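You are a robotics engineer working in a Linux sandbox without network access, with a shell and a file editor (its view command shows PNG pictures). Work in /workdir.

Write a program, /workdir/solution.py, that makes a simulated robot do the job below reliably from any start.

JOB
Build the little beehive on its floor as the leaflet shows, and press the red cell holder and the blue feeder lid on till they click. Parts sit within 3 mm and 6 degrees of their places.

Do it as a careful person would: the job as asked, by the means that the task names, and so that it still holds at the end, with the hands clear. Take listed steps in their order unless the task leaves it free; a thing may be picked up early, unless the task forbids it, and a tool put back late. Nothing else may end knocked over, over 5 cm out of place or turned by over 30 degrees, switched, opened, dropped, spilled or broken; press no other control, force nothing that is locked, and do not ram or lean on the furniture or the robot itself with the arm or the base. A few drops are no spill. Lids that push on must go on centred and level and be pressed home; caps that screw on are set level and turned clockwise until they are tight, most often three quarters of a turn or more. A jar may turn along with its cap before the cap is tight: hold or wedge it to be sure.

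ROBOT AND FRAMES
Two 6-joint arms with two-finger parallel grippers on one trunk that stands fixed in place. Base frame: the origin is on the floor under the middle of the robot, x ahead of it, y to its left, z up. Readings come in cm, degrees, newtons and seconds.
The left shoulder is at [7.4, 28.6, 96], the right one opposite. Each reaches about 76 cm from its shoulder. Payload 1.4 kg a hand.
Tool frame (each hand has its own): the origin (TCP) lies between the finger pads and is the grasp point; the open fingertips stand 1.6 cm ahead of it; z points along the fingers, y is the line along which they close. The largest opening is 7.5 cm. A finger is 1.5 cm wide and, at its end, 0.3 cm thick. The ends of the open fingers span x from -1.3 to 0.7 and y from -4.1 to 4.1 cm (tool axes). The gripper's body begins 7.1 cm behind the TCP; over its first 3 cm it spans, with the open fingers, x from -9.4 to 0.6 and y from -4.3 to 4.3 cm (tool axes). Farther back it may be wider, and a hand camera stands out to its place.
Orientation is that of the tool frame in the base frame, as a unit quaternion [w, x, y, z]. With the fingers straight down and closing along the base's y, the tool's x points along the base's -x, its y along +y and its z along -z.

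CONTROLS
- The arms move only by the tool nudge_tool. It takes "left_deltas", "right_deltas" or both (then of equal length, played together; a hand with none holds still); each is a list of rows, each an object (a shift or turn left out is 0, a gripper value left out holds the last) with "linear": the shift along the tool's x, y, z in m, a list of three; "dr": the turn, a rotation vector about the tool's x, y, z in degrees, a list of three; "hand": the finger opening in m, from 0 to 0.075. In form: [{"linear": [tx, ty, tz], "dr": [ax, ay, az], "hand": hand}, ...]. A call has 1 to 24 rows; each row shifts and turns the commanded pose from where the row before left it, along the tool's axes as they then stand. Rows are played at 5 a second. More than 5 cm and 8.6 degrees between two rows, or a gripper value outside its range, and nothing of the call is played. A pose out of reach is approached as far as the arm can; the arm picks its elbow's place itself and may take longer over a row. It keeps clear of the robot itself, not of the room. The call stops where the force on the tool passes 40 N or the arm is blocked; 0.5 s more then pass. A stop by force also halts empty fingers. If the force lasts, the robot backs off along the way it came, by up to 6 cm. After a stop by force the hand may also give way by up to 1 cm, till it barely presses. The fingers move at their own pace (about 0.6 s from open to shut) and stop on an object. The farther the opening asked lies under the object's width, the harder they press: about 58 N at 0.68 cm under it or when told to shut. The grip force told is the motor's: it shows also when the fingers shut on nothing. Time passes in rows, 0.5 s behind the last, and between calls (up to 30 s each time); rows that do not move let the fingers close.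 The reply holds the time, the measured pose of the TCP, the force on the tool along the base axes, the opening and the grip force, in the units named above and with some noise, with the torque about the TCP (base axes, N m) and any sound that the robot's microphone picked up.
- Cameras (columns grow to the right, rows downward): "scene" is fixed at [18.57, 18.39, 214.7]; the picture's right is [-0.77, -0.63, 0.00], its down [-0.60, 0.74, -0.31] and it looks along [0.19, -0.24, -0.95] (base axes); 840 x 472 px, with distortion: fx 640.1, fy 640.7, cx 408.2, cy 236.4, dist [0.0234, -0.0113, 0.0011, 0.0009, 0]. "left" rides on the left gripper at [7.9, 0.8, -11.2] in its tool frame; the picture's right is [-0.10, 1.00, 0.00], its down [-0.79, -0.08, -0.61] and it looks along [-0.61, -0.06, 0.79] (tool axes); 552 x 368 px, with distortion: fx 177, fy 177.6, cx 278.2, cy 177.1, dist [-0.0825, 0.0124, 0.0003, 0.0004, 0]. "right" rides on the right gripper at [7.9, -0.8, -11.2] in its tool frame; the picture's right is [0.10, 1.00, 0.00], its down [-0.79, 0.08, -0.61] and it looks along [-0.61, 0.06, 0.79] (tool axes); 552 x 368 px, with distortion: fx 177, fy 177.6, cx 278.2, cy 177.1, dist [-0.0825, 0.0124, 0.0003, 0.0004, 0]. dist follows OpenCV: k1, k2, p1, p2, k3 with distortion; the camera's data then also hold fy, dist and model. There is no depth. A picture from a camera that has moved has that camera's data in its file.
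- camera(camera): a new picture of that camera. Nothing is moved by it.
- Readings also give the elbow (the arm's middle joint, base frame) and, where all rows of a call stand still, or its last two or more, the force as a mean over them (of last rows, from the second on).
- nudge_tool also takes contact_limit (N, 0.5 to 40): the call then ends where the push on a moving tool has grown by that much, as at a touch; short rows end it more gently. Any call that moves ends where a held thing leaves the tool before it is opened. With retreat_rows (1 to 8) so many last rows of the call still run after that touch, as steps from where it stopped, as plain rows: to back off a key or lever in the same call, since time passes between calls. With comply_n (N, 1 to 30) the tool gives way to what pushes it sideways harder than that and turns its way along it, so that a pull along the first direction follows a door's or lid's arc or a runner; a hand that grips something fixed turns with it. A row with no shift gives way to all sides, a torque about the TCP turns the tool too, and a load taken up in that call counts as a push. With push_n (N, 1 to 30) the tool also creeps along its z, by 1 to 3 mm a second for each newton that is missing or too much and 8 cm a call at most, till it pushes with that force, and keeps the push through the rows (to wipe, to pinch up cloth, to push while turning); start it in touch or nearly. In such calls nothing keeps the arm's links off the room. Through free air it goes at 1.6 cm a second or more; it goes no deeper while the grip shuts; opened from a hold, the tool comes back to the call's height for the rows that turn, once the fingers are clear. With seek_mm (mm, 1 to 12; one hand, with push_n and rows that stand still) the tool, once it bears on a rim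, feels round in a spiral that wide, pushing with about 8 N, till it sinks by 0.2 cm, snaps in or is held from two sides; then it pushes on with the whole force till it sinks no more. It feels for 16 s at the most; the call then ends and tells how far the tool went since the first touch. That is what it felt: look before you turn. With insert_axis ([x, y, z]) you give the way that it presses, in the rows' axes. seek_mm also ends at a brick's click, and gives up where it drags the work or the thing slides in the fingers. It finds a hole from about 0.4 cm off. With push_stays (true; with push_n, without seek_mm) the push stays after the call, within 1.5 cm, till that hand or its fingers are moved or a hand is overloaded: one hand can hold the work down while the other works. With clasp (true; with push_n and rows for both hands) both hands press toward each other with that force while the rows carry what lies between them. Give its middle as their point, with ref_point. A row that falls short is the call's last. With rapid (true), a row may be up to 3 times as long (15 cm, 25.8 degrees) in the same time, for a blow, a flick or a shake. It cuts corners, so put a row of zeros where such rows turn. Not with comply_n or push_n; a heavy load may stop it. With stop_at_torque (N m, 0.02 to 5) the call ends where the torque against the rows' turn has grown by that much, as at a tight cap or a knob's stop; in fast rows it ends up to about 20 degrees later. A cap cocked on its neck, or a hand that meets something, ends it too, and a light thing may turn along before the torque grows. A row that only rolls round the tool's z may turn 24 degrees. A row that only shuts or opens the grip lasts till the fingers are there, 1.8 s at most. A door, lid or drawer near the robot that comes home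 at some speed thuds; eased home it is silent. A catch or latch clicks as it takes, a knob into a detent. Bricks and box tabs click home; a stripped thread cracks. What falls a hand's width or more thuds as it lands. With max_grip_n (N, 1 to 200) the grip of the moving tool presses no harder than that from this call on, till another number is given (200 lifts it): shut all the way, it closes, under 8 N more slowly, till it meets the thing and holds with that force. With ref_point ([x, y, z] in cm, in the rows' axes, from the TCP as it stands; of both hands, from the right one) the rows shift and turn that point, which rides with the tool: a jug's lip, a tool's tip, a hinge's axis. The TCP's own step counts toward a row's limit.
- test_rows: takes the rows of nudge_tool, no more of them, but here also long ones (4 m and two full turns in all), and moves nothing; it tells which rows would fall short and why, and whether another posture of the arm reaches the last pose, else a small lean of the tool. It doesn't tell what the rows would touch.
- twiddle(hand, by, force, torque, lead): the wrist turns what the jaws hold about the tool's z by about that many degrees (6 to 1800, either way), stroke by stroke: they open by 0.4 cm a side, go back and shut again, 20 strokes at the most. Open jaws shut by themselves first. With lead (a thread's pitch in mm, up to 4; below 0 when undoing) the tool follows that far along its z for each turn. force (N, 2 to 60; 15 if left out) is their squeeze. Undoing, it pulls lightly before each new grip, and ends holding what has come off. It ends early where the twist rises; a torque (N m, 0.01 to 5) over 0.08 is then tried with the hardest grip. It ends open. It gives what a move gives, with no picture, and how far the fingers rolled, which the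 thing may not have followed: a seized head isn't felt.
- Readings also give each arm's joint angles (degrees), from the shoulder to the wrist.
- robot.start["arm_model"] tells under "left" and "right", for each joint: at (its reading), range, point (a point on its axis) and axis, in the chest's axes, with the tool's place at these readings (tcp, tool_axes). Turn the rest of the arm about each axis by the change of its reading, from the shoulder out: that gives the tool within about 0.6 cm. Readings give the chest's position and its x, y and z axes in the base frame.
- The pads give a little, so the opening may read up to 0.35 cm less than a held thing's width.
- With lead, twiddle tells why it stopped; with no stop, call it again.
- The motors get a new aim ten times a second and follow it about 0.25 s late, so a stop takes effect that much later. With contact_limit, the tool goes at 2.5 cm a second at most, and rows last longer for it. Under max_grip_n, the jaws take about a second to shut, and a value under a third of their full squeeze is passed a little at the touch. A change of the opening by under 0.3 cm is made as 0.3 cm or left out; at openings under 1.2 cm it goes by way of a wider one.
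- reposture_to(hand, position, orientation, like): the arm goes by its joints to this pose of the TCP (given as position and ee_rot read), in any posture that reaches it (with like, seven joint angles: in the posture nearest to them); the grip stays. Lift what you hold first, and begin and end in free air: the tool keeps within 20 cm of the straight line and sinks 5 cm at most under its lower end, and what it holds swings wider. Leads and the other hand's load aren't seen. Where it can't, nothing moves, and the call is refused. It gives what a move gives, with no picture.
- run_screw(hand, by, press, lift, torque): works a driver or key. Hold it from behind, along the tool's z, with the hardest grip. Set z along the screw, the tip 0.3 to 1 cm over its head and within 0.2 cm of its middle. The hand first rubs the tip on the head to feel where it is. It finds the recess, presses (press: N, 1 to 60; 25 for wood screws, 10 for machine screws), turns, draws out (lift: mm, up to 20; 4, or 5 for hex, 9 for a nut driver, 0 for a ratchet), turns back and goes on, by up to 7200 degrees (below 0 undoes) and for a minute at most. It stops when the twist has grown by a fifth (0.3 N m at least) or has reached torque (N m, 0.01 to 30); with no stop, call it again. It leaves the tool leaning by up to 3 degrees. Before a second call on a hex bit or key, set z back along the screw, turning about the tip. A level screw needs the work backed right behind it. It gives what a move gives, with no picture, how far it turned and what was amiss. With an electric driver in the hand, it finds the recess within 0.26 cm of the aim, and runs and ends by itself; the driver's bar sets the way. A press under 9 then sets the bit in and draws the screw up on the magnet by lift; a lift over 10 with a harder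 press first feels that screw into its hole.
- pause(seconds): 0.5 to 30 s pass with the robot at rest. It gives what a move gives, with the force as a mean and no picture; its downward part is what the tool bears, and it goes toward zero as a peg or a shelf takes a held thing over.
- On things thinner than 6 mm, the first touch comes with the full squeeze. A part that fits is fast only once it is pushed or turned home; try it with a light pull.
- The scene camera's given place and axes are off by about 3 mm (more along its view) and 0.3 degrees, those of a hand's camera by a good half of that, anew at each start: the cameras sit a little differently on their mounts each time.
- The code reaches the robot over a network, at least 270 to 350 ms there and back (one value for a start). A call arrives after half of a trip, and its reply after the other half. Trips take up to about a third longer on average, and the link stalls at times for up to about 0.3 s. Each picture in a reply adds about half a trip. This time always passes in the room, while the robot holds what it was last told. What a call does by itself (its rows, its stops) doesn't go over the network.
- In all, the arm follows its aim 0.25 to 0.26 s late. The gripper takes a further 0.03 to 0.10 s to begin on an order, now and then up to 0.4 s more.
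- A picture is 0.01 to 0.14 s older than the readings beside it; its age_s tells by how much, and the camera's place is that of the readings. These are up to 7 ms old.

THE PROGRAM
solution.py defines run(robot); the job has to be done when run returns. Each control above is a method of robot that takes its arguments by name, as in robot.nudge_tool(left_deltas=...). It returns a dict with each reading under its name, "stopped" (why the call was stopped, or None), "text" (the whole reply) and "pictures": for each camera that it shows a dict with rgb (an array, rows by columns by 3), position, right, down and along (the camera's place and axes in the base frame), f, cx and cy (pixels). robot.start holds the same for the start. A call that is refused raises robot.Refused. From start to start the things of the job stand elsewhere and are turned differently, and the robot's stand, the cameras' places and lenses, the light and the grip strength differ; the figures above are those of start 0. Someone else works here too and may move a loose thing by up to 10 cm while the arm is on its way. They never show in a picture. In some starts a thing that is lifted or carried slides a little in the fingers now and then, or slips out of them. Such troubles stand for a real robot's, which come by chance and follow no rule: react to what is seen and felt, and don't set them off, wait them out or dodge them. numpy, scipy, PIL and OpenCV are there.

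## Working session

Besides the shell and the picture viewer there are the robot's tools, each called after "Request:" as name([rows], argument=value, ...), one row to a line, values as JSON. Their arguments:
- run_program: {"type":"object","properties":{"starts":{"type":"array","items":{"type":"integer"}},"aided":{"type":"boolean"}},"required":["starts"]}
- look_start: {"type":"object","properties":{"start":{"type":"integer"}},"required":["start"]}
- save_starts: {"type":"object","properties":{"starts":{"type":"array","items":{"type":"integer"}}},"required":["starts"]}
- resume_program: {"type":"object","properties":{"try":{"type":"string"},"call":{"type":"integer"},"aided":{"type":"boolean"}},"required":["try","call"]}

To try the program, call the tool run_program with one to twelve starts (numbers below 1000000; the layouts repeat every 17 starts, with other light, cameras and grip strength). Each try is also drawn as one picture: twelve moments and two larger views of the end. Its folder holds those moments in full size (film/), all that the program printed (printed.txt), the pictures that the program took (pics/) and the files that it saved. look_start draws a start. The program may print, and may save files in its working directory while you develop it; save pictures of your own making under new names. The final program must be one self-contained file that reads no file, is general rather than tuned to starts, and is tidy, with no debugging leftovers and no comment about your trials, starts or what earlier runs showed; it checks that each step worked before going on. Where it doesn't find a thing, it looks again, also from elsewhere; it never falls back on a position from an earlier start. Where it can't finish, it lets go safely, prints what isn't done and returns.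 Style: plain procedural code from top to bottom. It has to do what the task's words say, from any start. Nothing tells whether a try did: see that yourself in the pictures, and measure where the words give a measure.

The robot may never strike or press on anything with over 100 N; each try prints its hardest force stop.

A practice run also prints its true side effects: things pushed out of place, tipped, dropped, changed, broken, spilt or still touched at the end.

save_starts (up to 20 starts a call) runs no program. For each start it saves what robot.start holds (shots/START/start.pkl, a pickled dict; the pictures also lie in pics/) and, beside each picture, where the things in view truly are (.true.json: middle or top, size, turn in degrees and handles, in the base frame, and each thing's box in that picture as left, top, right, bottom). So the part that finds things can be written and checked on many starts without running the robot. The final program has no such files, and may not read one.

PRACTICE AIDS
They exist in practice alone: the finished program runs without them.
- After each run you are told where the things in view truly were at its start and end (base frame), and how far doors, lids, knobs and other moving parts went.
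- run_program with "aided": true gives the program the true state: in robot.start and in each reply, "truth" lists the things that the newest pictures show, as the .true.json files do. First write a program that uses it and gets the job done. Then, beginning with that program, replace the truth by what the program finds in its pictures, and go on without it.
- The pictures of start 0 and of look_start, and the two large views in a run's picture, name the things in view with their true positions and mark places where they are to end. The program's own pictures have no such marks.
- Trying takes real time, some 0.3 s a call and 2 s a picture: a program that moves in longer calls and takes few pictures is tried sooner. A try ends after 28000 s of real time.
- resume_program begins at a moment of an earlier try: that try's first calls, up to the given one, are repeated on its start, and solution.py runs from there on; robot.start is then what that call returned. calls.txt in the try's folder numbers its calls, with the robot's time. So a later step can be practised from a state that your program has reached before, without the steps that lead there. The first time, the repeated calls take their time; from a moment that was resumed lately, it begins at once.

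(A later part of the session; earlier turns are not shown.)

View /workdir/v/s.png

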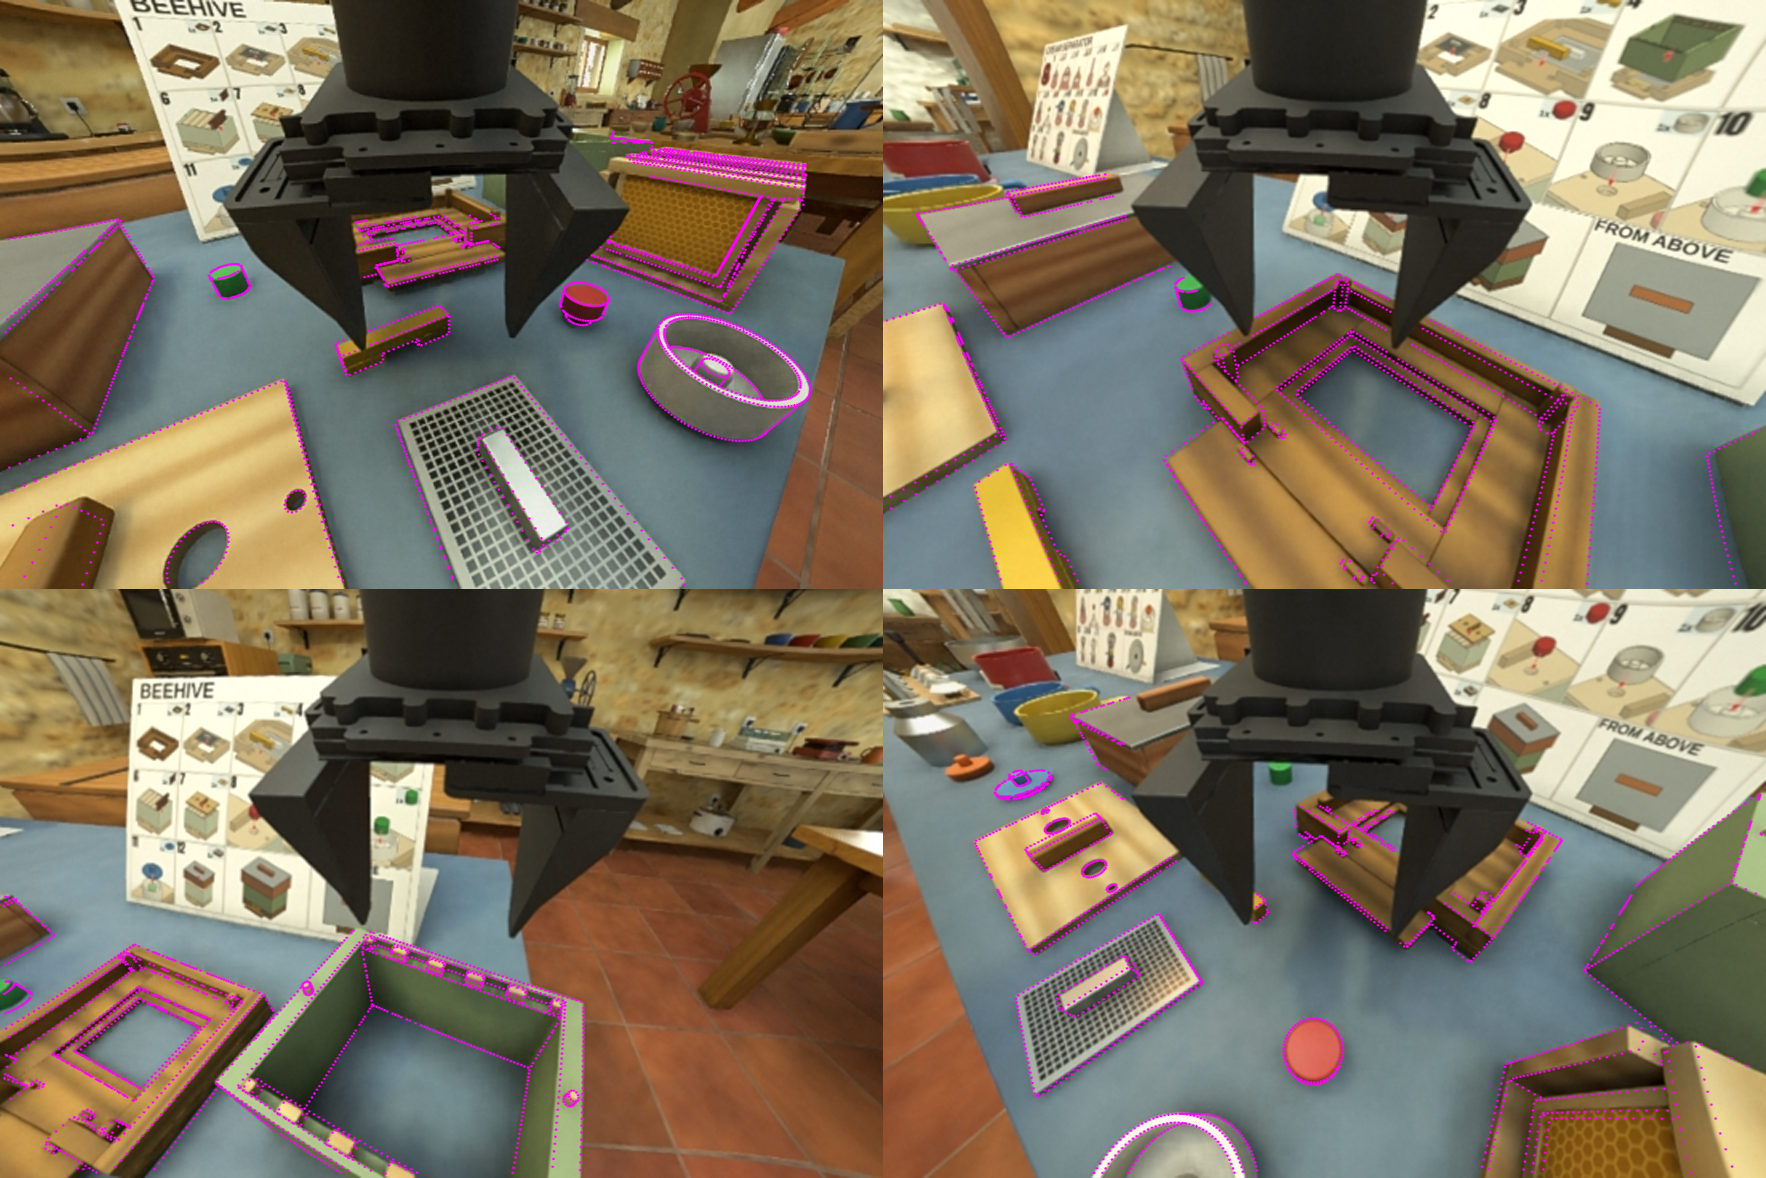

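```bash
cd /workdir; ls; ls src dev runs; wc -l src/* dev/*.py
```

```text
dev
pics
runs
shots
solution.py
src
start0
tab.py
v
dev:
al.py
ba.pkl
ba.py
ba2.pkl
core.py
dims.py
e1.py
e2.py
e3.py
e4.py
explib.py
kin.py
kin0.py
matches.pkl
p4.pkl
rect.py
rv.py
sheet.py
t.py

runs:
002_start0
003_start3
004_start3
005_start8
006_start3

src:
a_geometry.py
b_shapes.py
c_arm.py
d_world.py
e_fit.py
   78 src/a_geometry.py
  111 src/b_shapes.py
   74 src/c_arm.py
   86 src/d_world.py
  148 src/e_fit.py
   12 dev/al.py
   56 dev/ba.py
   35 dev/core.py
   29 dev/dims.py
   18 dev/e1.py
   32 dev/e2.py
   26 dev/e3.py
   35 dev/e4.py
   39 dev/explib.py
  152 dev/kin.py
   18 dev/kin0.py
   27 dev/rect.py
   24 dev/rv.py
    8 dev/sheet.py
   17 dev/t.py
 1025 total
```

```bash
cd /workdir; cat src/a_geometry.py src/b_shapes.py src/c_arm.py
```

```text
"""Builds the little beehive as its leaflet shows.

Every part has a shape model whose edges are fitted to the cameras' pictures. The fits tell where the parts are, where
the hands truly are and how a part sits in the fingers; the hands are steered by them. Lengths are in cm, angles in
degrees, poses are 4 x 4 matrices, and a part's origin is the middle of its underside.
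"""
import itertools

import cv2
import numpy as np
from scipy.spatial import ConvexHull
from scipy.spatial.transform import Rotation

# ---------------------------------------------------------------------------------------------------------- geometry

UP = np.array([0.0, 0.0, 1.0])


def pose(place=(0, 0, 0), axes=np.eye(3)):
    out = np.eye(4)
    out[:3, :3], out[:3, 3] = axes, place
    return out


def turned(x=0.0, y=0.0, z=0.0):
    """The pose that turns by the rotation vector (x, y, z)."""
    return pose(axes=cv2.Rodrigues(np.radians([float(x), float(y), float(z)]))[0])


def shifted(x=0.0, y=0.0, z=0.0):
    return pose((x, y, z))


def stepped(step):
    """The pose of a step: three shifts and a rotation vector."""
    return shifted(*step[:3]) @ turned(*step[3:])


def inverse(frame):
    return pose(-frame[:3, :3].T @ frame[:3, 3], frame[:3, :3].T)


def step_between(first, second):
    """The step, in the first pose's axes, that leads to the second."""
    change = inverse(first) @ second
    return np.r_[change[:3, 3], Rotation.from_matrix(change[:3, :3]).as_rotvec(degrees=True)]


def between(first, second, share):
    return first @ stepped(step_between(first, second) * share)


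def carried(frame, points):
    return points @ frame[:3, :3].T + frame[:3, 3]


def into(frame, points):
    return (points - frame[:3, 3]) @ frame[:3, :3]


def length(vectors):
    return np.sqrt(np.sum(np.square(vectors), axis=-1))


def unit(vectors):
    return vectors / (length(vectors)[..., None] + 1e-12)


def yaw_of(frame):
    return np.degrees(np.arctan2(frame[1, 0] - frame[0, 1], frame[0, 0] + frame[1, 1]))


def tilt_of(frame):
    return np.degrees(np.arccos(np.clip(frame[2, 2], -1, 1)))


def wrapped(angle, period=360.0):
    return (angle + period / 2) % period - period / 2


# ------------------------------------------------------------------------------------------------------------ shapes
# A box is (x from, x to, y from, y to, z from, z to); a tube is (x, y, inner radius, outer radius, z from, z to).

def mirrored(box, axes):
    """The box and its mirror images in x, y or both."""
    boxes = [box]
    if "x" in axes:
        boxes += [(-b[1], -b[0]) + b[2:] for b in boxes]
    if "y" in axes:
        boxes += [b[:2] + (-b[3], -b[2]) + b[4:] for b in boxes]
    return boxes


def depth_outside(shape, points):
    """How far the points lie outside the shape; below zero inside."""
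    depth = np.full(len(points), np.inf)
    for box in shape["boxes"]:
        over = np.maximum(box[0::2] - points, points - box[1::2])
        depth = np.minimum(depth, length(np.maximum(over, 0)) + np.minimum(over.max(axis=1), 0))
    for x, y, inner, outer, low, high in shape["tubes"]:
        radius = np.hypot(points[:, 0] - x, points[:, 1] - y)
        across = np.maximum(radius - outer, inner - radius) if inner else radius - outer
        over = np.c_[across, np.maximum(low - points[:, 2], points[:, 2] - high)]
        depth = np.minimum(depth, length(np.maximum(over, 0)) + np.minimum(over.max(axis=1), 0))
    return depth


def circle(x, y, radius, z, spacing):
    angles = np.linspace(0, 2 * np.pi, max(12, int(2 * np.pi * radius / spacing)), endpoint=False)
    outward = np.c_[np.cos(angles), np.sin(angles), 0 * angles]
    return np.array([x, y, z]) + radius * outward, np.cross(UP, outward), outward


def make_shape(boxes=(), tubes=(), holes=(), spacing=0.3):
    """A shape with points along its creases. Holes (x, y, radius, z) only add their rims."""
    shape = {"boxes": np.array(boxes, float).reshape(-1, 6), "tubes": np.array(tubes, float).reshape(-1, 6)}
    lines = []
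    for box, axis, i, j in itertools.product(shape["boxes"], range(3), (0, 1), (0, 1)):
        first, second = (axis + 1) % 3, (axis + 2) % 3
        low, high = box[2 * axis:2 * axis + 2]
        count = max(1, int((high - low) / spacing))
        points = np.zeros((count, 3))
        points[:, axis] = low + (np.arange(count) + 0.5) * (high - low) / count
        points[:, first], points[:, second] = box[2 * first + i], box[2 * second + j]
        lines.append([points] + [np.tile(np.eye(3)[k], (count, 1)) for k in (axis, first)])
    for x, y, inner, outer, low, high in shape["tubes"]:
        lines += [circle(x, y, radius, z, spacing / 2) for radius in (inner, outer) if radius for z in (low, high)]
    points, along, across = (np.vstack(column) for column in zip(*lines))
    third = np.cross(along, across)
    filled = sum(depth_outside(shape, points + 0.02 * (i * across + j * third)) < 0 for i in (-1, 1) for j in (-1, 1))
    keep = np.flatnonzero(filled % 2 == 1)
    keep = keep[np.unique(np.round(np.c_[points, along][keep], 2), axis=0, return_index=True)[1]]
    rims = [circle(*hole, spacing / 2) for hole in holes]
    shape["points"] = np.vstack([points[keep]] + [rim[0] for rim in rims])
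    shape["along"] = np.vstack([along[keep]] + [rim[1] for rim in rims])
    shape["low"], shape["high"] = shape["points"].min(axis=0), shape["points"].max(axis=0)
    return shape


def outline_of(shape, eye):
    """Points on the shape's edges as seen from eye, with the edges' directions."""
    points, along = [shape["points"]], [shape["along"]]
    for x, y, _, radius, low, high in shape["tubes"]:
        bearing = np.arctan2(eye[1] - y, eye[0] - x)
        spread = np.arccos(radius / max(np.hypot(eye[0] - x, eye[1] - y), radius))
        heights = np.arange(low + 0.1, high - 0.05, 0.15)
        for angle in (bearing - spread, bearing + spread):
            points.append(np.array([x + radius * np.cos(angle), y + radius * np.sin(angle), 0]) + np.outer(heights, UP))
            along.append(np.tile(UP, (len(heights), 1)))
    return np.vstack(points), np.vstack(along)


def slab(eye, rays, low, high):
    """Where the rays enter and leave the space between low and high, as shares of their length."""
    first, second = (low - eye) / rays, (high - eye) / rays
    return np.minimum(first, second), np.maximum(first, second)


def within_radius(eye, rays, radius):
    """Where the rays enter and leave an upright cylinder round the origin."""
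    square, cross = np.sum(rays[:, :2] ** 2, axis=1), rays[:, :2] @ eye[:2]
    root = cross ** 2 - square * (eye[:2] @ eye[:2] - radius ** 2)
    half = np.where(root > 0, np.sqrt(np.abs(root)), -1e9)
    return (-cross - half) / square, (-cross + half) / square


def first_hit(shape, eye, points, grown=0.0):
    """The share of the way from eye to each point at which the shape, grown a little, is met; inf for none."""
    rays = points - eye
    rays = np.where(np.abs(rays) < 1e-9, 1e-9, rays)
    hit = np.full(len(points), np.inf)
    enter, leave = slab(eye, rays, shape["low"] - abs(grown), shape["high"] + abs(grown))
    near = np.flatnonzero(enter.max(axis=1) < leave.min(axis=1))
    rays = rays[near]
    spans = []
    for box in shape["boxes"]:
        enter, leave = slab(eye, rays, box[0::2] - grown, box[1::2] + grown)
        spans.append((enter.max(axis=1), leave.min(axis=1)))
    for x, y, inner, outer, low, high in shape["tubes"]:
        top, bottom = slab(eye[2], rays[:, 2], low - grown, high + grown)
        enter, leave = within_radius(eye - (x, y, 0), rays, outer + grown)
        enter, leave = np.maximum(enter, top), np.minimum(leave, bottom)
        if inner:
            hollow_from, hollow_to = within_radius(eye - (x, y, 0), rays, inner - grown)
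            enter = np.where((hollow_from < enter) & (enter < hollow_to), hollow_to, enter)
        spans.append((enter, leave))
    for enter, leave in spans:
        hit[near] = np.minimum(hit[near], np.where((enter < leave) & (enter > 0), enter, np.inf))
    return hit


# --------------------------------------------------------------------------------------------------------------- arms
# Joint angles are counted here as: swing, shoulder, elbow, wrist pitch, wrist yaw, roll; the same way on both arms.

HANDS = ("left", "right")
ARM_FOOT = {"left": np.array([6.0, 30.0, 96.0]), "right": np.array([6.0, -30.0, 96.0])}
LINKS = np.array([[0, 0, 0], [2, 0, 0], [0, 0, 26.4], [-6, 0, 24.5], [0, 0, 7.4], [0, 0, 0], [4.4, 0, 16.63]])
JOINT_AXES = np.eye(3)[[2, 1, 1, 1, 0, 2]]
JOINT_LOW = np.array([-140.0, -88.0, 14.0, -88.0, -88.0, -118.0])
JOINT_HIGH = np.array([140.0, 118.0, 175.0, 88.0, 88.0, 118.0])


def joint_frames(hand, joints):
    """The frames of the six joints and, last, of the tool."""
    frames = [pose(ARM_FOOT[hand])]
    for link, axis, angle in zip(LINKS, JOINT_AXES, joints):
        frames.append(frames[-1] @ shifted(*link) @ turned(*axis * angle))
    return frames[1:] + [frames[-1] @ shifted(*LINKS[6])]


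def tool_at(hand, joints):
    return joint_frames(hand, joints)[6]


def joints_for(hand, tools):
    """The joint angles for one tool pose or a stack of them; out of reach, the elbow's angle falls under its range."""
    axes = tools[..., :3, :3]
    wrist = tools[..., :3, 3] - axes @ LINKS[6] - ARM_FOOT[hand]
    swing = np.arctan2(wrist[..., 1], wrist[..., 0])
    cos, sin = np.cos(swing)[..., None], np.sin(swing)[..., None]
    outward, sideways = cos * axes[..., 0, :] + sin * axes[..., 1, :], cos * axes[..., 1, :] - sin * axes[..., 0, :]
    pitch = np.arctan2(outward[..., 2], axes[..., 2, 2]) % (2 * np.pi)
    out = length(wrist[..., :2]) - LINKS[1, 0] - LINKS[4, 2] * np.sin(pitch)
    up = wrist[..., 2] - LINKS[4, 2] * np.cos(pitch)
    upper, fore = length(LINKS[2:4])
    cos_bend = (out ** 2 + up ** 2 - upper ** 2 - fore ** 2) / (2 * upper * fore)
    bend = np.arccos(np.clip(cos_bend, -1, 1)) - np.maximum(cos_bend - 1, 0)
    shoulder = np.arctan2(out, up) - np.arctan2(fore * np.sin(bend), upper + fore * np.cos(bend))
    elbow = bend - np.arctan2(LINKS[3, 0], LINKS[3, 2])
    yaw, roll = np.arcsin(np.clip(-sideways[..., 2], -1, 1)), np.arctan2(sideways[..., 0], sideways[..., 1])
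    return np.degrees(np.stack([swing, shoulder, elbow, pitch - shoulder - elbow, yaw, roll], axis=-1))


def jacobian(hand, joints):
    """The tool's shift and turn, in the base's axes, for a degree of each joint."""
    frames = joint_frames(hand, joints)
    axes = np.array([frame[:3, :3] @ axis for frame, axis in zip(frames, JOINT_AXES)])
    levers = frames[6][:3, 3] - np.array([frame[:3, 3] for frame in frames[:6]])
    return np.vstack([np.radians(np.cross(axes, levers)).T, axes.T])


def read_tool(reply, hand):
    return pose(reply[hand + "_position"], Rotation.from_quat(np.roll(reply[hand + "_ee_rot"], -1)).as_matrix())


def read_joints(reply, hand):
    """The joint angles, from their own coarse readings and the finer reading of the tool's position."""
    side = 1 if hand == "right" else -1
    joints = (np.delete(reply[hand + "_joint angles"], 2) - [0, 0, 0, 0, 90, 0]) * [side, 1, 1, 1, side, side]
    chest = pose(reply["chest position"], np.transpose(reply["chest axes"])) @ shifted(z=-ARM_FOOT[hand][2])
    missing = into(chest, np.array(reply[hand + "_position"])) - tool_at(hand, joints)[:3, 3]
    rates = jacobian(hand, joints)[:3]
    return joints + rates.T @ np.linalg.solve(rates @ rates.T + 0.03 * np.eye(3), missing)


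def row_between(first, second):
    step = step_between(first, second)
    return {"linear": (step[:3] / 100).tolist(), "dr": step[3:].tolist()}


def tool_pose(place, heading=0.0, pitch=0.0, roll=0.0):
    """The tool with its fingers down, then pitched toward the heading and rolled about the fingers."""
    return shifted(*place) @ turned(z=heading) @ turned(y=180 - pitch) @ turned(z=roll)
```

```bash
cd /workdir; cat src/d_world.py src/e_fit.py
```

```text
# -------------------------------------------------------------------------------------------------------------- world
# WORLD holds what the program believes: each body's pose, relative to its parent where it has one. A held part is a
# child of its hand, and a part that is built in is a child of the part that carries it.

WORLD = {}
ARMS = {hand: {} for hand in HANDS}
RANDOM = np.random.default_rng(0)


def where(name):
    body = WORLD[name]
    return body["pose"] if body["parent"] is None else where(body["parent"]) @ body["pose"]


def put(name, frame, parent=None):
    WORLD[name] = {"parent": parent, "pose": frame if parent is None else inverse(where(parent)) @ frame}


def lineage(name):
    return [] if name is None else [name] + lineage(WORLD[name]["parent"])


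def things():
    return [name for name in WORLD if name in SHAPES]


def corners(x, y, z):
    return np.array(list(itertools.product(x, y, z)), float)


def make_hull(points):
    hull = ConvexHull(points)
    return {"corners": points[hull.vertices], "planes": np.unique(np.round(hull.equations, 4), axis=0),
            "faces": points[hull.simplices]}


# The hand in the tool's axes; a finger as it stands on the side of +y with the grip shut.
FINGER_NECK = corners((-2.6, 0.65), (0, 0.58), (-1.2,))
FINGER_HULLS = [make_hull(np.vstack([corners((-0.35, 0.65), (0, 0.2), (1.6,)), FINGER_NECK])),
                make_hull(np.vstack([FINGER_NECK, corners((-6.0, 0.65), (0, 2.3), (-5.4,)),
                                     corners((-7.5, 0.65), (0, 2.3), (-7.2,))]))]
PALM_HULLS = [make_hull(corners((-9.4, 0.65), (-4.3, 4.3), (-10.1, -6.4))),
              make_hull(corners((-7.4, -1.4), (-3.0, 3.0), (-19.0, -10.1)))]
CAMERA_HULLS = [make_hull(corners((6.8, 10.2), (-2.2, 2.2), (-13.6, -10.0))),
                make_hull(corners((-1.4, 8.0), (-1.2, 1.2), (-14.5, -12.0)))]
LINK_HULLS = {1: make_hull(corners((-4.5, 4.5), (-5.0, 5.0), (-4.0, 31.0))),
              2: make_hull(corners((-9.5, -2.0), (-4.0, 4.0), (-4.0, 28.0))),
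              3: make_hull(corners((-8.5, 3.5), (-3.5, 3.5), (-3.0, 10.5)))}


def robot_hulls(hand, with_camera=True):
    """The arm's convex pieces, each with its pose."""
    tool, half = where(hand), ARMS[hand]["opening"] / 2
    frames = joint_frames(hand, ARMS[hand]["joints"])
    pieces = [(hull, frames[index]) for index, hull in LINK_HULLS.items()]
    pieces += [(hull, tool) for hull in PALM_HULLS + (CAMERA_HULLS if with_camera else [])]
    return pieces + [(hull, tool @ np.diag([1, side, 1, 1]) @ shifted(y=half))
                     for hull in FINGER_HULLS for side in (-1, 1)]


def hull_hides(hull, eye, points, grown):
    normals, offsets = hull["planes"][:, :3], hull["planes"][:, 3] - grown
    rates = (points - eye) @ normals.T
    shares = -(normals @ eye + offsets) / np.where(np.abs(rates) < 1e-9, 1e-9, rates)
    return np.where(rates < 0, shares, 0).max(axis=1) < np.minimum(np.where(rates >= 0, shares, 1).min(axis=1), 1)


def robot_hides(camera, points):
    eye = where(camera)[:3, 3]
    hidden = np.zeros(len(points), bool)
    for hand in HANDS:
        own = hand in lineage(camera)
        for hull, frame in robot_hulls(hand, with_camera=not own):
            hidden |= hull_hides(hull, into(frame, eye), into(frame, points), 0.15 if own else 0.4)
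    return hidden


def things_hide(camera, points, names):
    eye = where(camera)[:3, 3]
    hidden = np.zeros(len(points), bool)
    for name in names:
        frame = where(name)
        hidden |= first_hit(SHAPES[name], into(frame, eye), into(frame, points), -0.02) < 1
    return hidden


# ------------------------------------------------------------------------------------- fitting the shapes to pictures

PROFILE_STEP = 0.5      # pixels between the samples across an edge
EDGE_NOISE = 1.0        # pixels


def make_view(camera, picture):
    image = np.ascontiguousarray(picture["rgb"][..., :3], np.float32)
    lens = (picture["f"], picture.get("fy", picture["f"]), picture["cx"], picture["cy"], *picture.get("dist", [0] * 5))
    return {"camera": camera + " camera", "image": image, "soft": cv2.GaussianBlur(image, (0, 0), 0.6), "lens": lens}


def camera_pose(picture):
    axes = np.transpose([picture["right"], picture["down"], picture["along"]])
    return pose(picture["position"], Rotation.from_matrix(axes).as_matrix())


def project(view, points):
    """The pixels of points in the base frame, and whether they lie in the picture."""
    fx, fy, cx, cy, k1, k2, p1, p2, k3 = view["lens"]
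    local = into(where(view["camera"]), points)
    depth = np.maximum(local[..., 2], 1e-3)
    x, y = np.clip(local[..., 0] / depth, -3, 3), np.clip(local[..., 1] / depth, -3, 3)
    square = x * x + y * y
    radial = 1 + square * (k1 + square * (k2 + square * k3))
    u = cx + fx * (x * radial + 2 * p1 * x * y + p2 * (square + 2 * x * x))
    v = cy + fy * (y * radial + 2 * p2 * x * y + p1 * (square + 2 * y * y))
    rows, columns = view["image"].shape[:2]
    inside = (local[..., 2] > 1) & (u > 2) & (u < columns - 3) & (v > 2) & (v < rows - 3)
    return np.stack([u, v], axis=-1), inside & (square < 1.5 * (cx ** 2 + cy ** 2) / fx ** 2)


def colours_at(image, pixels):
    """The picture's values at rows of pixels."""
    return cv2.remap(image, pixels.astype(np.float32), None, cv2.INTER_CUBIC, borderMode=cv2.BORDER_REPLICATE)


def visible_edges(view, names):
    """The points on these bodies' edges that the view should show, each in its body's own frame."""
    eye = where(view["camera"])[:3, 3]
    edges = {}
    for name in names:
        frame = where(name)
        points, along = outline_of(OUTLINES[name], into(frame, eye))
        world = carried(frame, points)
        pixels, inside = project(view, world)
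        run = length(project(view, world + along @ frame[:3, :3].T * 0.25)[0] - pixels)
        keep = np.flatnonzero(inside & (np.cumsum(np.minimum(run / 2, 1)) % 1 < run / 2))
        if name in SHAPES:
            keep = keep[~things_hide(view["camera"], world[keep], things())]
            keep = keep[~robot_hides(view["camera"], world[keep])]
        if len(keep):
            edges[name] = points[keep], along[keep]
    return edges


def measure_edges(view, edges, reach):
    """For each edge point: how its pixel moves across the edge, and the picture's edges within reach of it."""
    world = np.vstack([carried(where(name), points) for name, (points, _) in edges.items()])
    along = np.vstack([along @ where(name)[:3, :3].T for name, (_, along) in edges.items()])
    pixels = project(view, world)[0]
    motion = np.stack([project(view, world + 0.01 * axis)[0] - pixels for axis in np.eye(3)], axis=-1) / 0.01
    tangent = unit(np.einsum("nij,nj->ni", motion, along))
    normal = tangent[:, ::-1] * (1, -1)
    offsets = np.arange(-reach - 1, reach + 1.1, PROFILE_STEP)
    across = pixels[:, None] + offsets[:, None] * normal[:, None]
    profile = sum(colours_at(view["soft"], across + shift * tangent[:, None]) for shift in (-1.2, 0, 1.2)) / 3
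    slope = length(profile[:, 2:] - profile[:, :-2]) / (2 * PROFILE_STEP)
    before, middle, after = slope[:, :-2], slope[:, 1:-1], slope[:, 2:]
    contrast = middle / (length(profile[:, 2:-2]) + 50)
    quality = np.where((middle > before) & (middle >= after) & (contrast > 0.015), contrast / (contrast + 0.06), 0)
    exact = offsets[2:-2] + PROFILE_STEP * (after - before) / np.maximum(4 * middle - 2 * before - 2 * after, 1e-6)
    best = np.argsort(-quality, axis=1)[:, :max(3, int(reach * 0.6))]
    return {"camera": view["camera"], "world": world, "push": np.einsum("ni,nij->nj", normal, motion),
            "owner": np.concatenate([[name] * len(points) for name, (points, _) in edges.items()]),
            "offset": np.take_along_axis(exact, best, 1), "quality": np.take_along_axis(quality, best, 1)}


def edge_rates(found, name):
    """How far each edge point moves across its edge, in pixels, for each unit of a step of this body."""
    frame = where(name)
    moved = [owner for owner in set(found["owner"]) if name in lineage(owner)]
    sign = np.isin(found["owner"], moved).astype(float) - (name in lineage(found["camera"]))
    push = found["push"] @ frame[:3, :3] * sign[:, None]
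    return np.c_[push, np.radians(np.cross(into(frame, found["world"]), push))]


def nearest_edges(offset, quality, expected, gate):
    """For expected offsets, with any number of leading axes: the likeliest edge's offset and its weight."""
    weight = quality / (1 + ((offset - expected[..., None]) / gate) ** 2) ** 2
    best = weight.argmax(axis=-1)[..., None]
    return np.take_along_axis(offset + 0 * weight, best, -1)[..., 0], np.take_along_axis(weight, best, -1)[..., 0]


def lock_on(views, names, body, spread, tries=150):
    """Moves one body to the best of many local fits, begun at random within its spread."""
    edges = [(view, visible_edges(view, names)) for view in views]
    edges = [(view, seen) for view, seen in edges if seen]
    rates = [edge_rates(measure_edges(view, seen, 2), body) * spread for view, seen in edges]
    if not edges or np.count_nonzero(length(np.vstack(rates))) < 12:
        return
    rates = np.vstack(rates)
    used = RANDOM.permutation(np.flatnonzero(length(rates)))[:400]
    reach = int(np.clip(2.5 * np.percentile(length(rates[used]), 80) + 3, 5, 30))
    found = [measure_edges(view, seen, reach) for view, seen in edges]
    offset, quality = (np.vstack([part[key] for part in found])[used] for key in ("offset", "quality"))
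    rates = rates[used]
    grid = np.arange(-reach - 6, reach + 6.1, 0.25)
    squares = (rates[:, :, None] * rates[:, None]).reshape(-1, 36)
    steps = RANDOM.normal(size=(tries, 6)) * np.linspace(0, 1.4, tries)[:, None] ** 0.5
    for gate in (4.0, 2.5, 1.5):
        targets, weights = nearest_edges(offset, quality, grid[:, None] + 0 * offset[:, 0], gate)
        for _ in range(4):
            cells = np.clip(np.rint((steps @ rates.T - grid[0]) / 0.25), 0, len(grid) - 1).astype(int)
            target, weight = (np.take_along_axis(table, cells, 0) for table in (targets, weights))
            normal = (weight @ squares).reshape(-1, 6, 6) + np.eye(6) * gate ** 2
            steps = np.linalg.solve(normal, ((weight * target) @ rates)[..., None])[..., 0]
    best = np.argmax(weight.sum(axis=1) - (0.3 + len(used) / 300) * np.sum(steps ** 2, axis=1))
    WORLD[body]["pose"] = WORLD[body]["pose"] @ stepped(steps[best] * spread)


def refine(views, names, spreads, expected):
    """Fits all bodies in spreads together, each held toward its expected pose. Returns for each name how many edge
    points should show and what share of them does."""
    bodies = list(spreads)
    scale = np.concatenate([spreads[body] for body in bodies])
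    tally = {name: np.zeros(2) for name in names}
    for gates in ((2.0, 1.5, 1.2), (1.2, 1.0, 1.0, 1.0)):
        edges = [(view, visible_edges(view, names)) for view in views]
        found = [measure_edges(view, seen, 4) for view, seen in edges if seen]
        if not found:
            return {name: (0, 0.0) for name in names}
        rates = np.vstack([np.hstack([edge_rates(part, body) for body in bodies]) for part in found]) * scale
        offset, quality = (np.vstack([part[key] for part in found]) for key in ("offset", "quality"))
        strayed = np.concatenate([step_between(expected[body], WORLD[body]["pose"]) for body in bodies]) / scale
        step = np.zeros(len(scale))
        for gate in gates:
            target, weight = nearest_edges(offset, quality, rates @ step, gate)
            weighted = rates.T * weight / EDGE_NOISE ** 2
            step = np.linalg.solve(weighted @ rates + np.eye(len(scale)), weighted @ target - strayed)
        for body, change in zip(bodies, (step * scale).reshape(-1, 6)):
            WORLD[body]["pose"] = WORLD[body]["pose"] @ stepped(change)
    owner = np.concatenate([part["owner"] for part in found])
    matched = ((np.abs(offset - (rates @ step)[:, None]) < 0.8) & (quality > 0)).any(axis=1)
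    return {name: (np.sum(owner == name), matched[owner == name].sum() / max(1, np.sum(owner == name)))
            for name in names}
```

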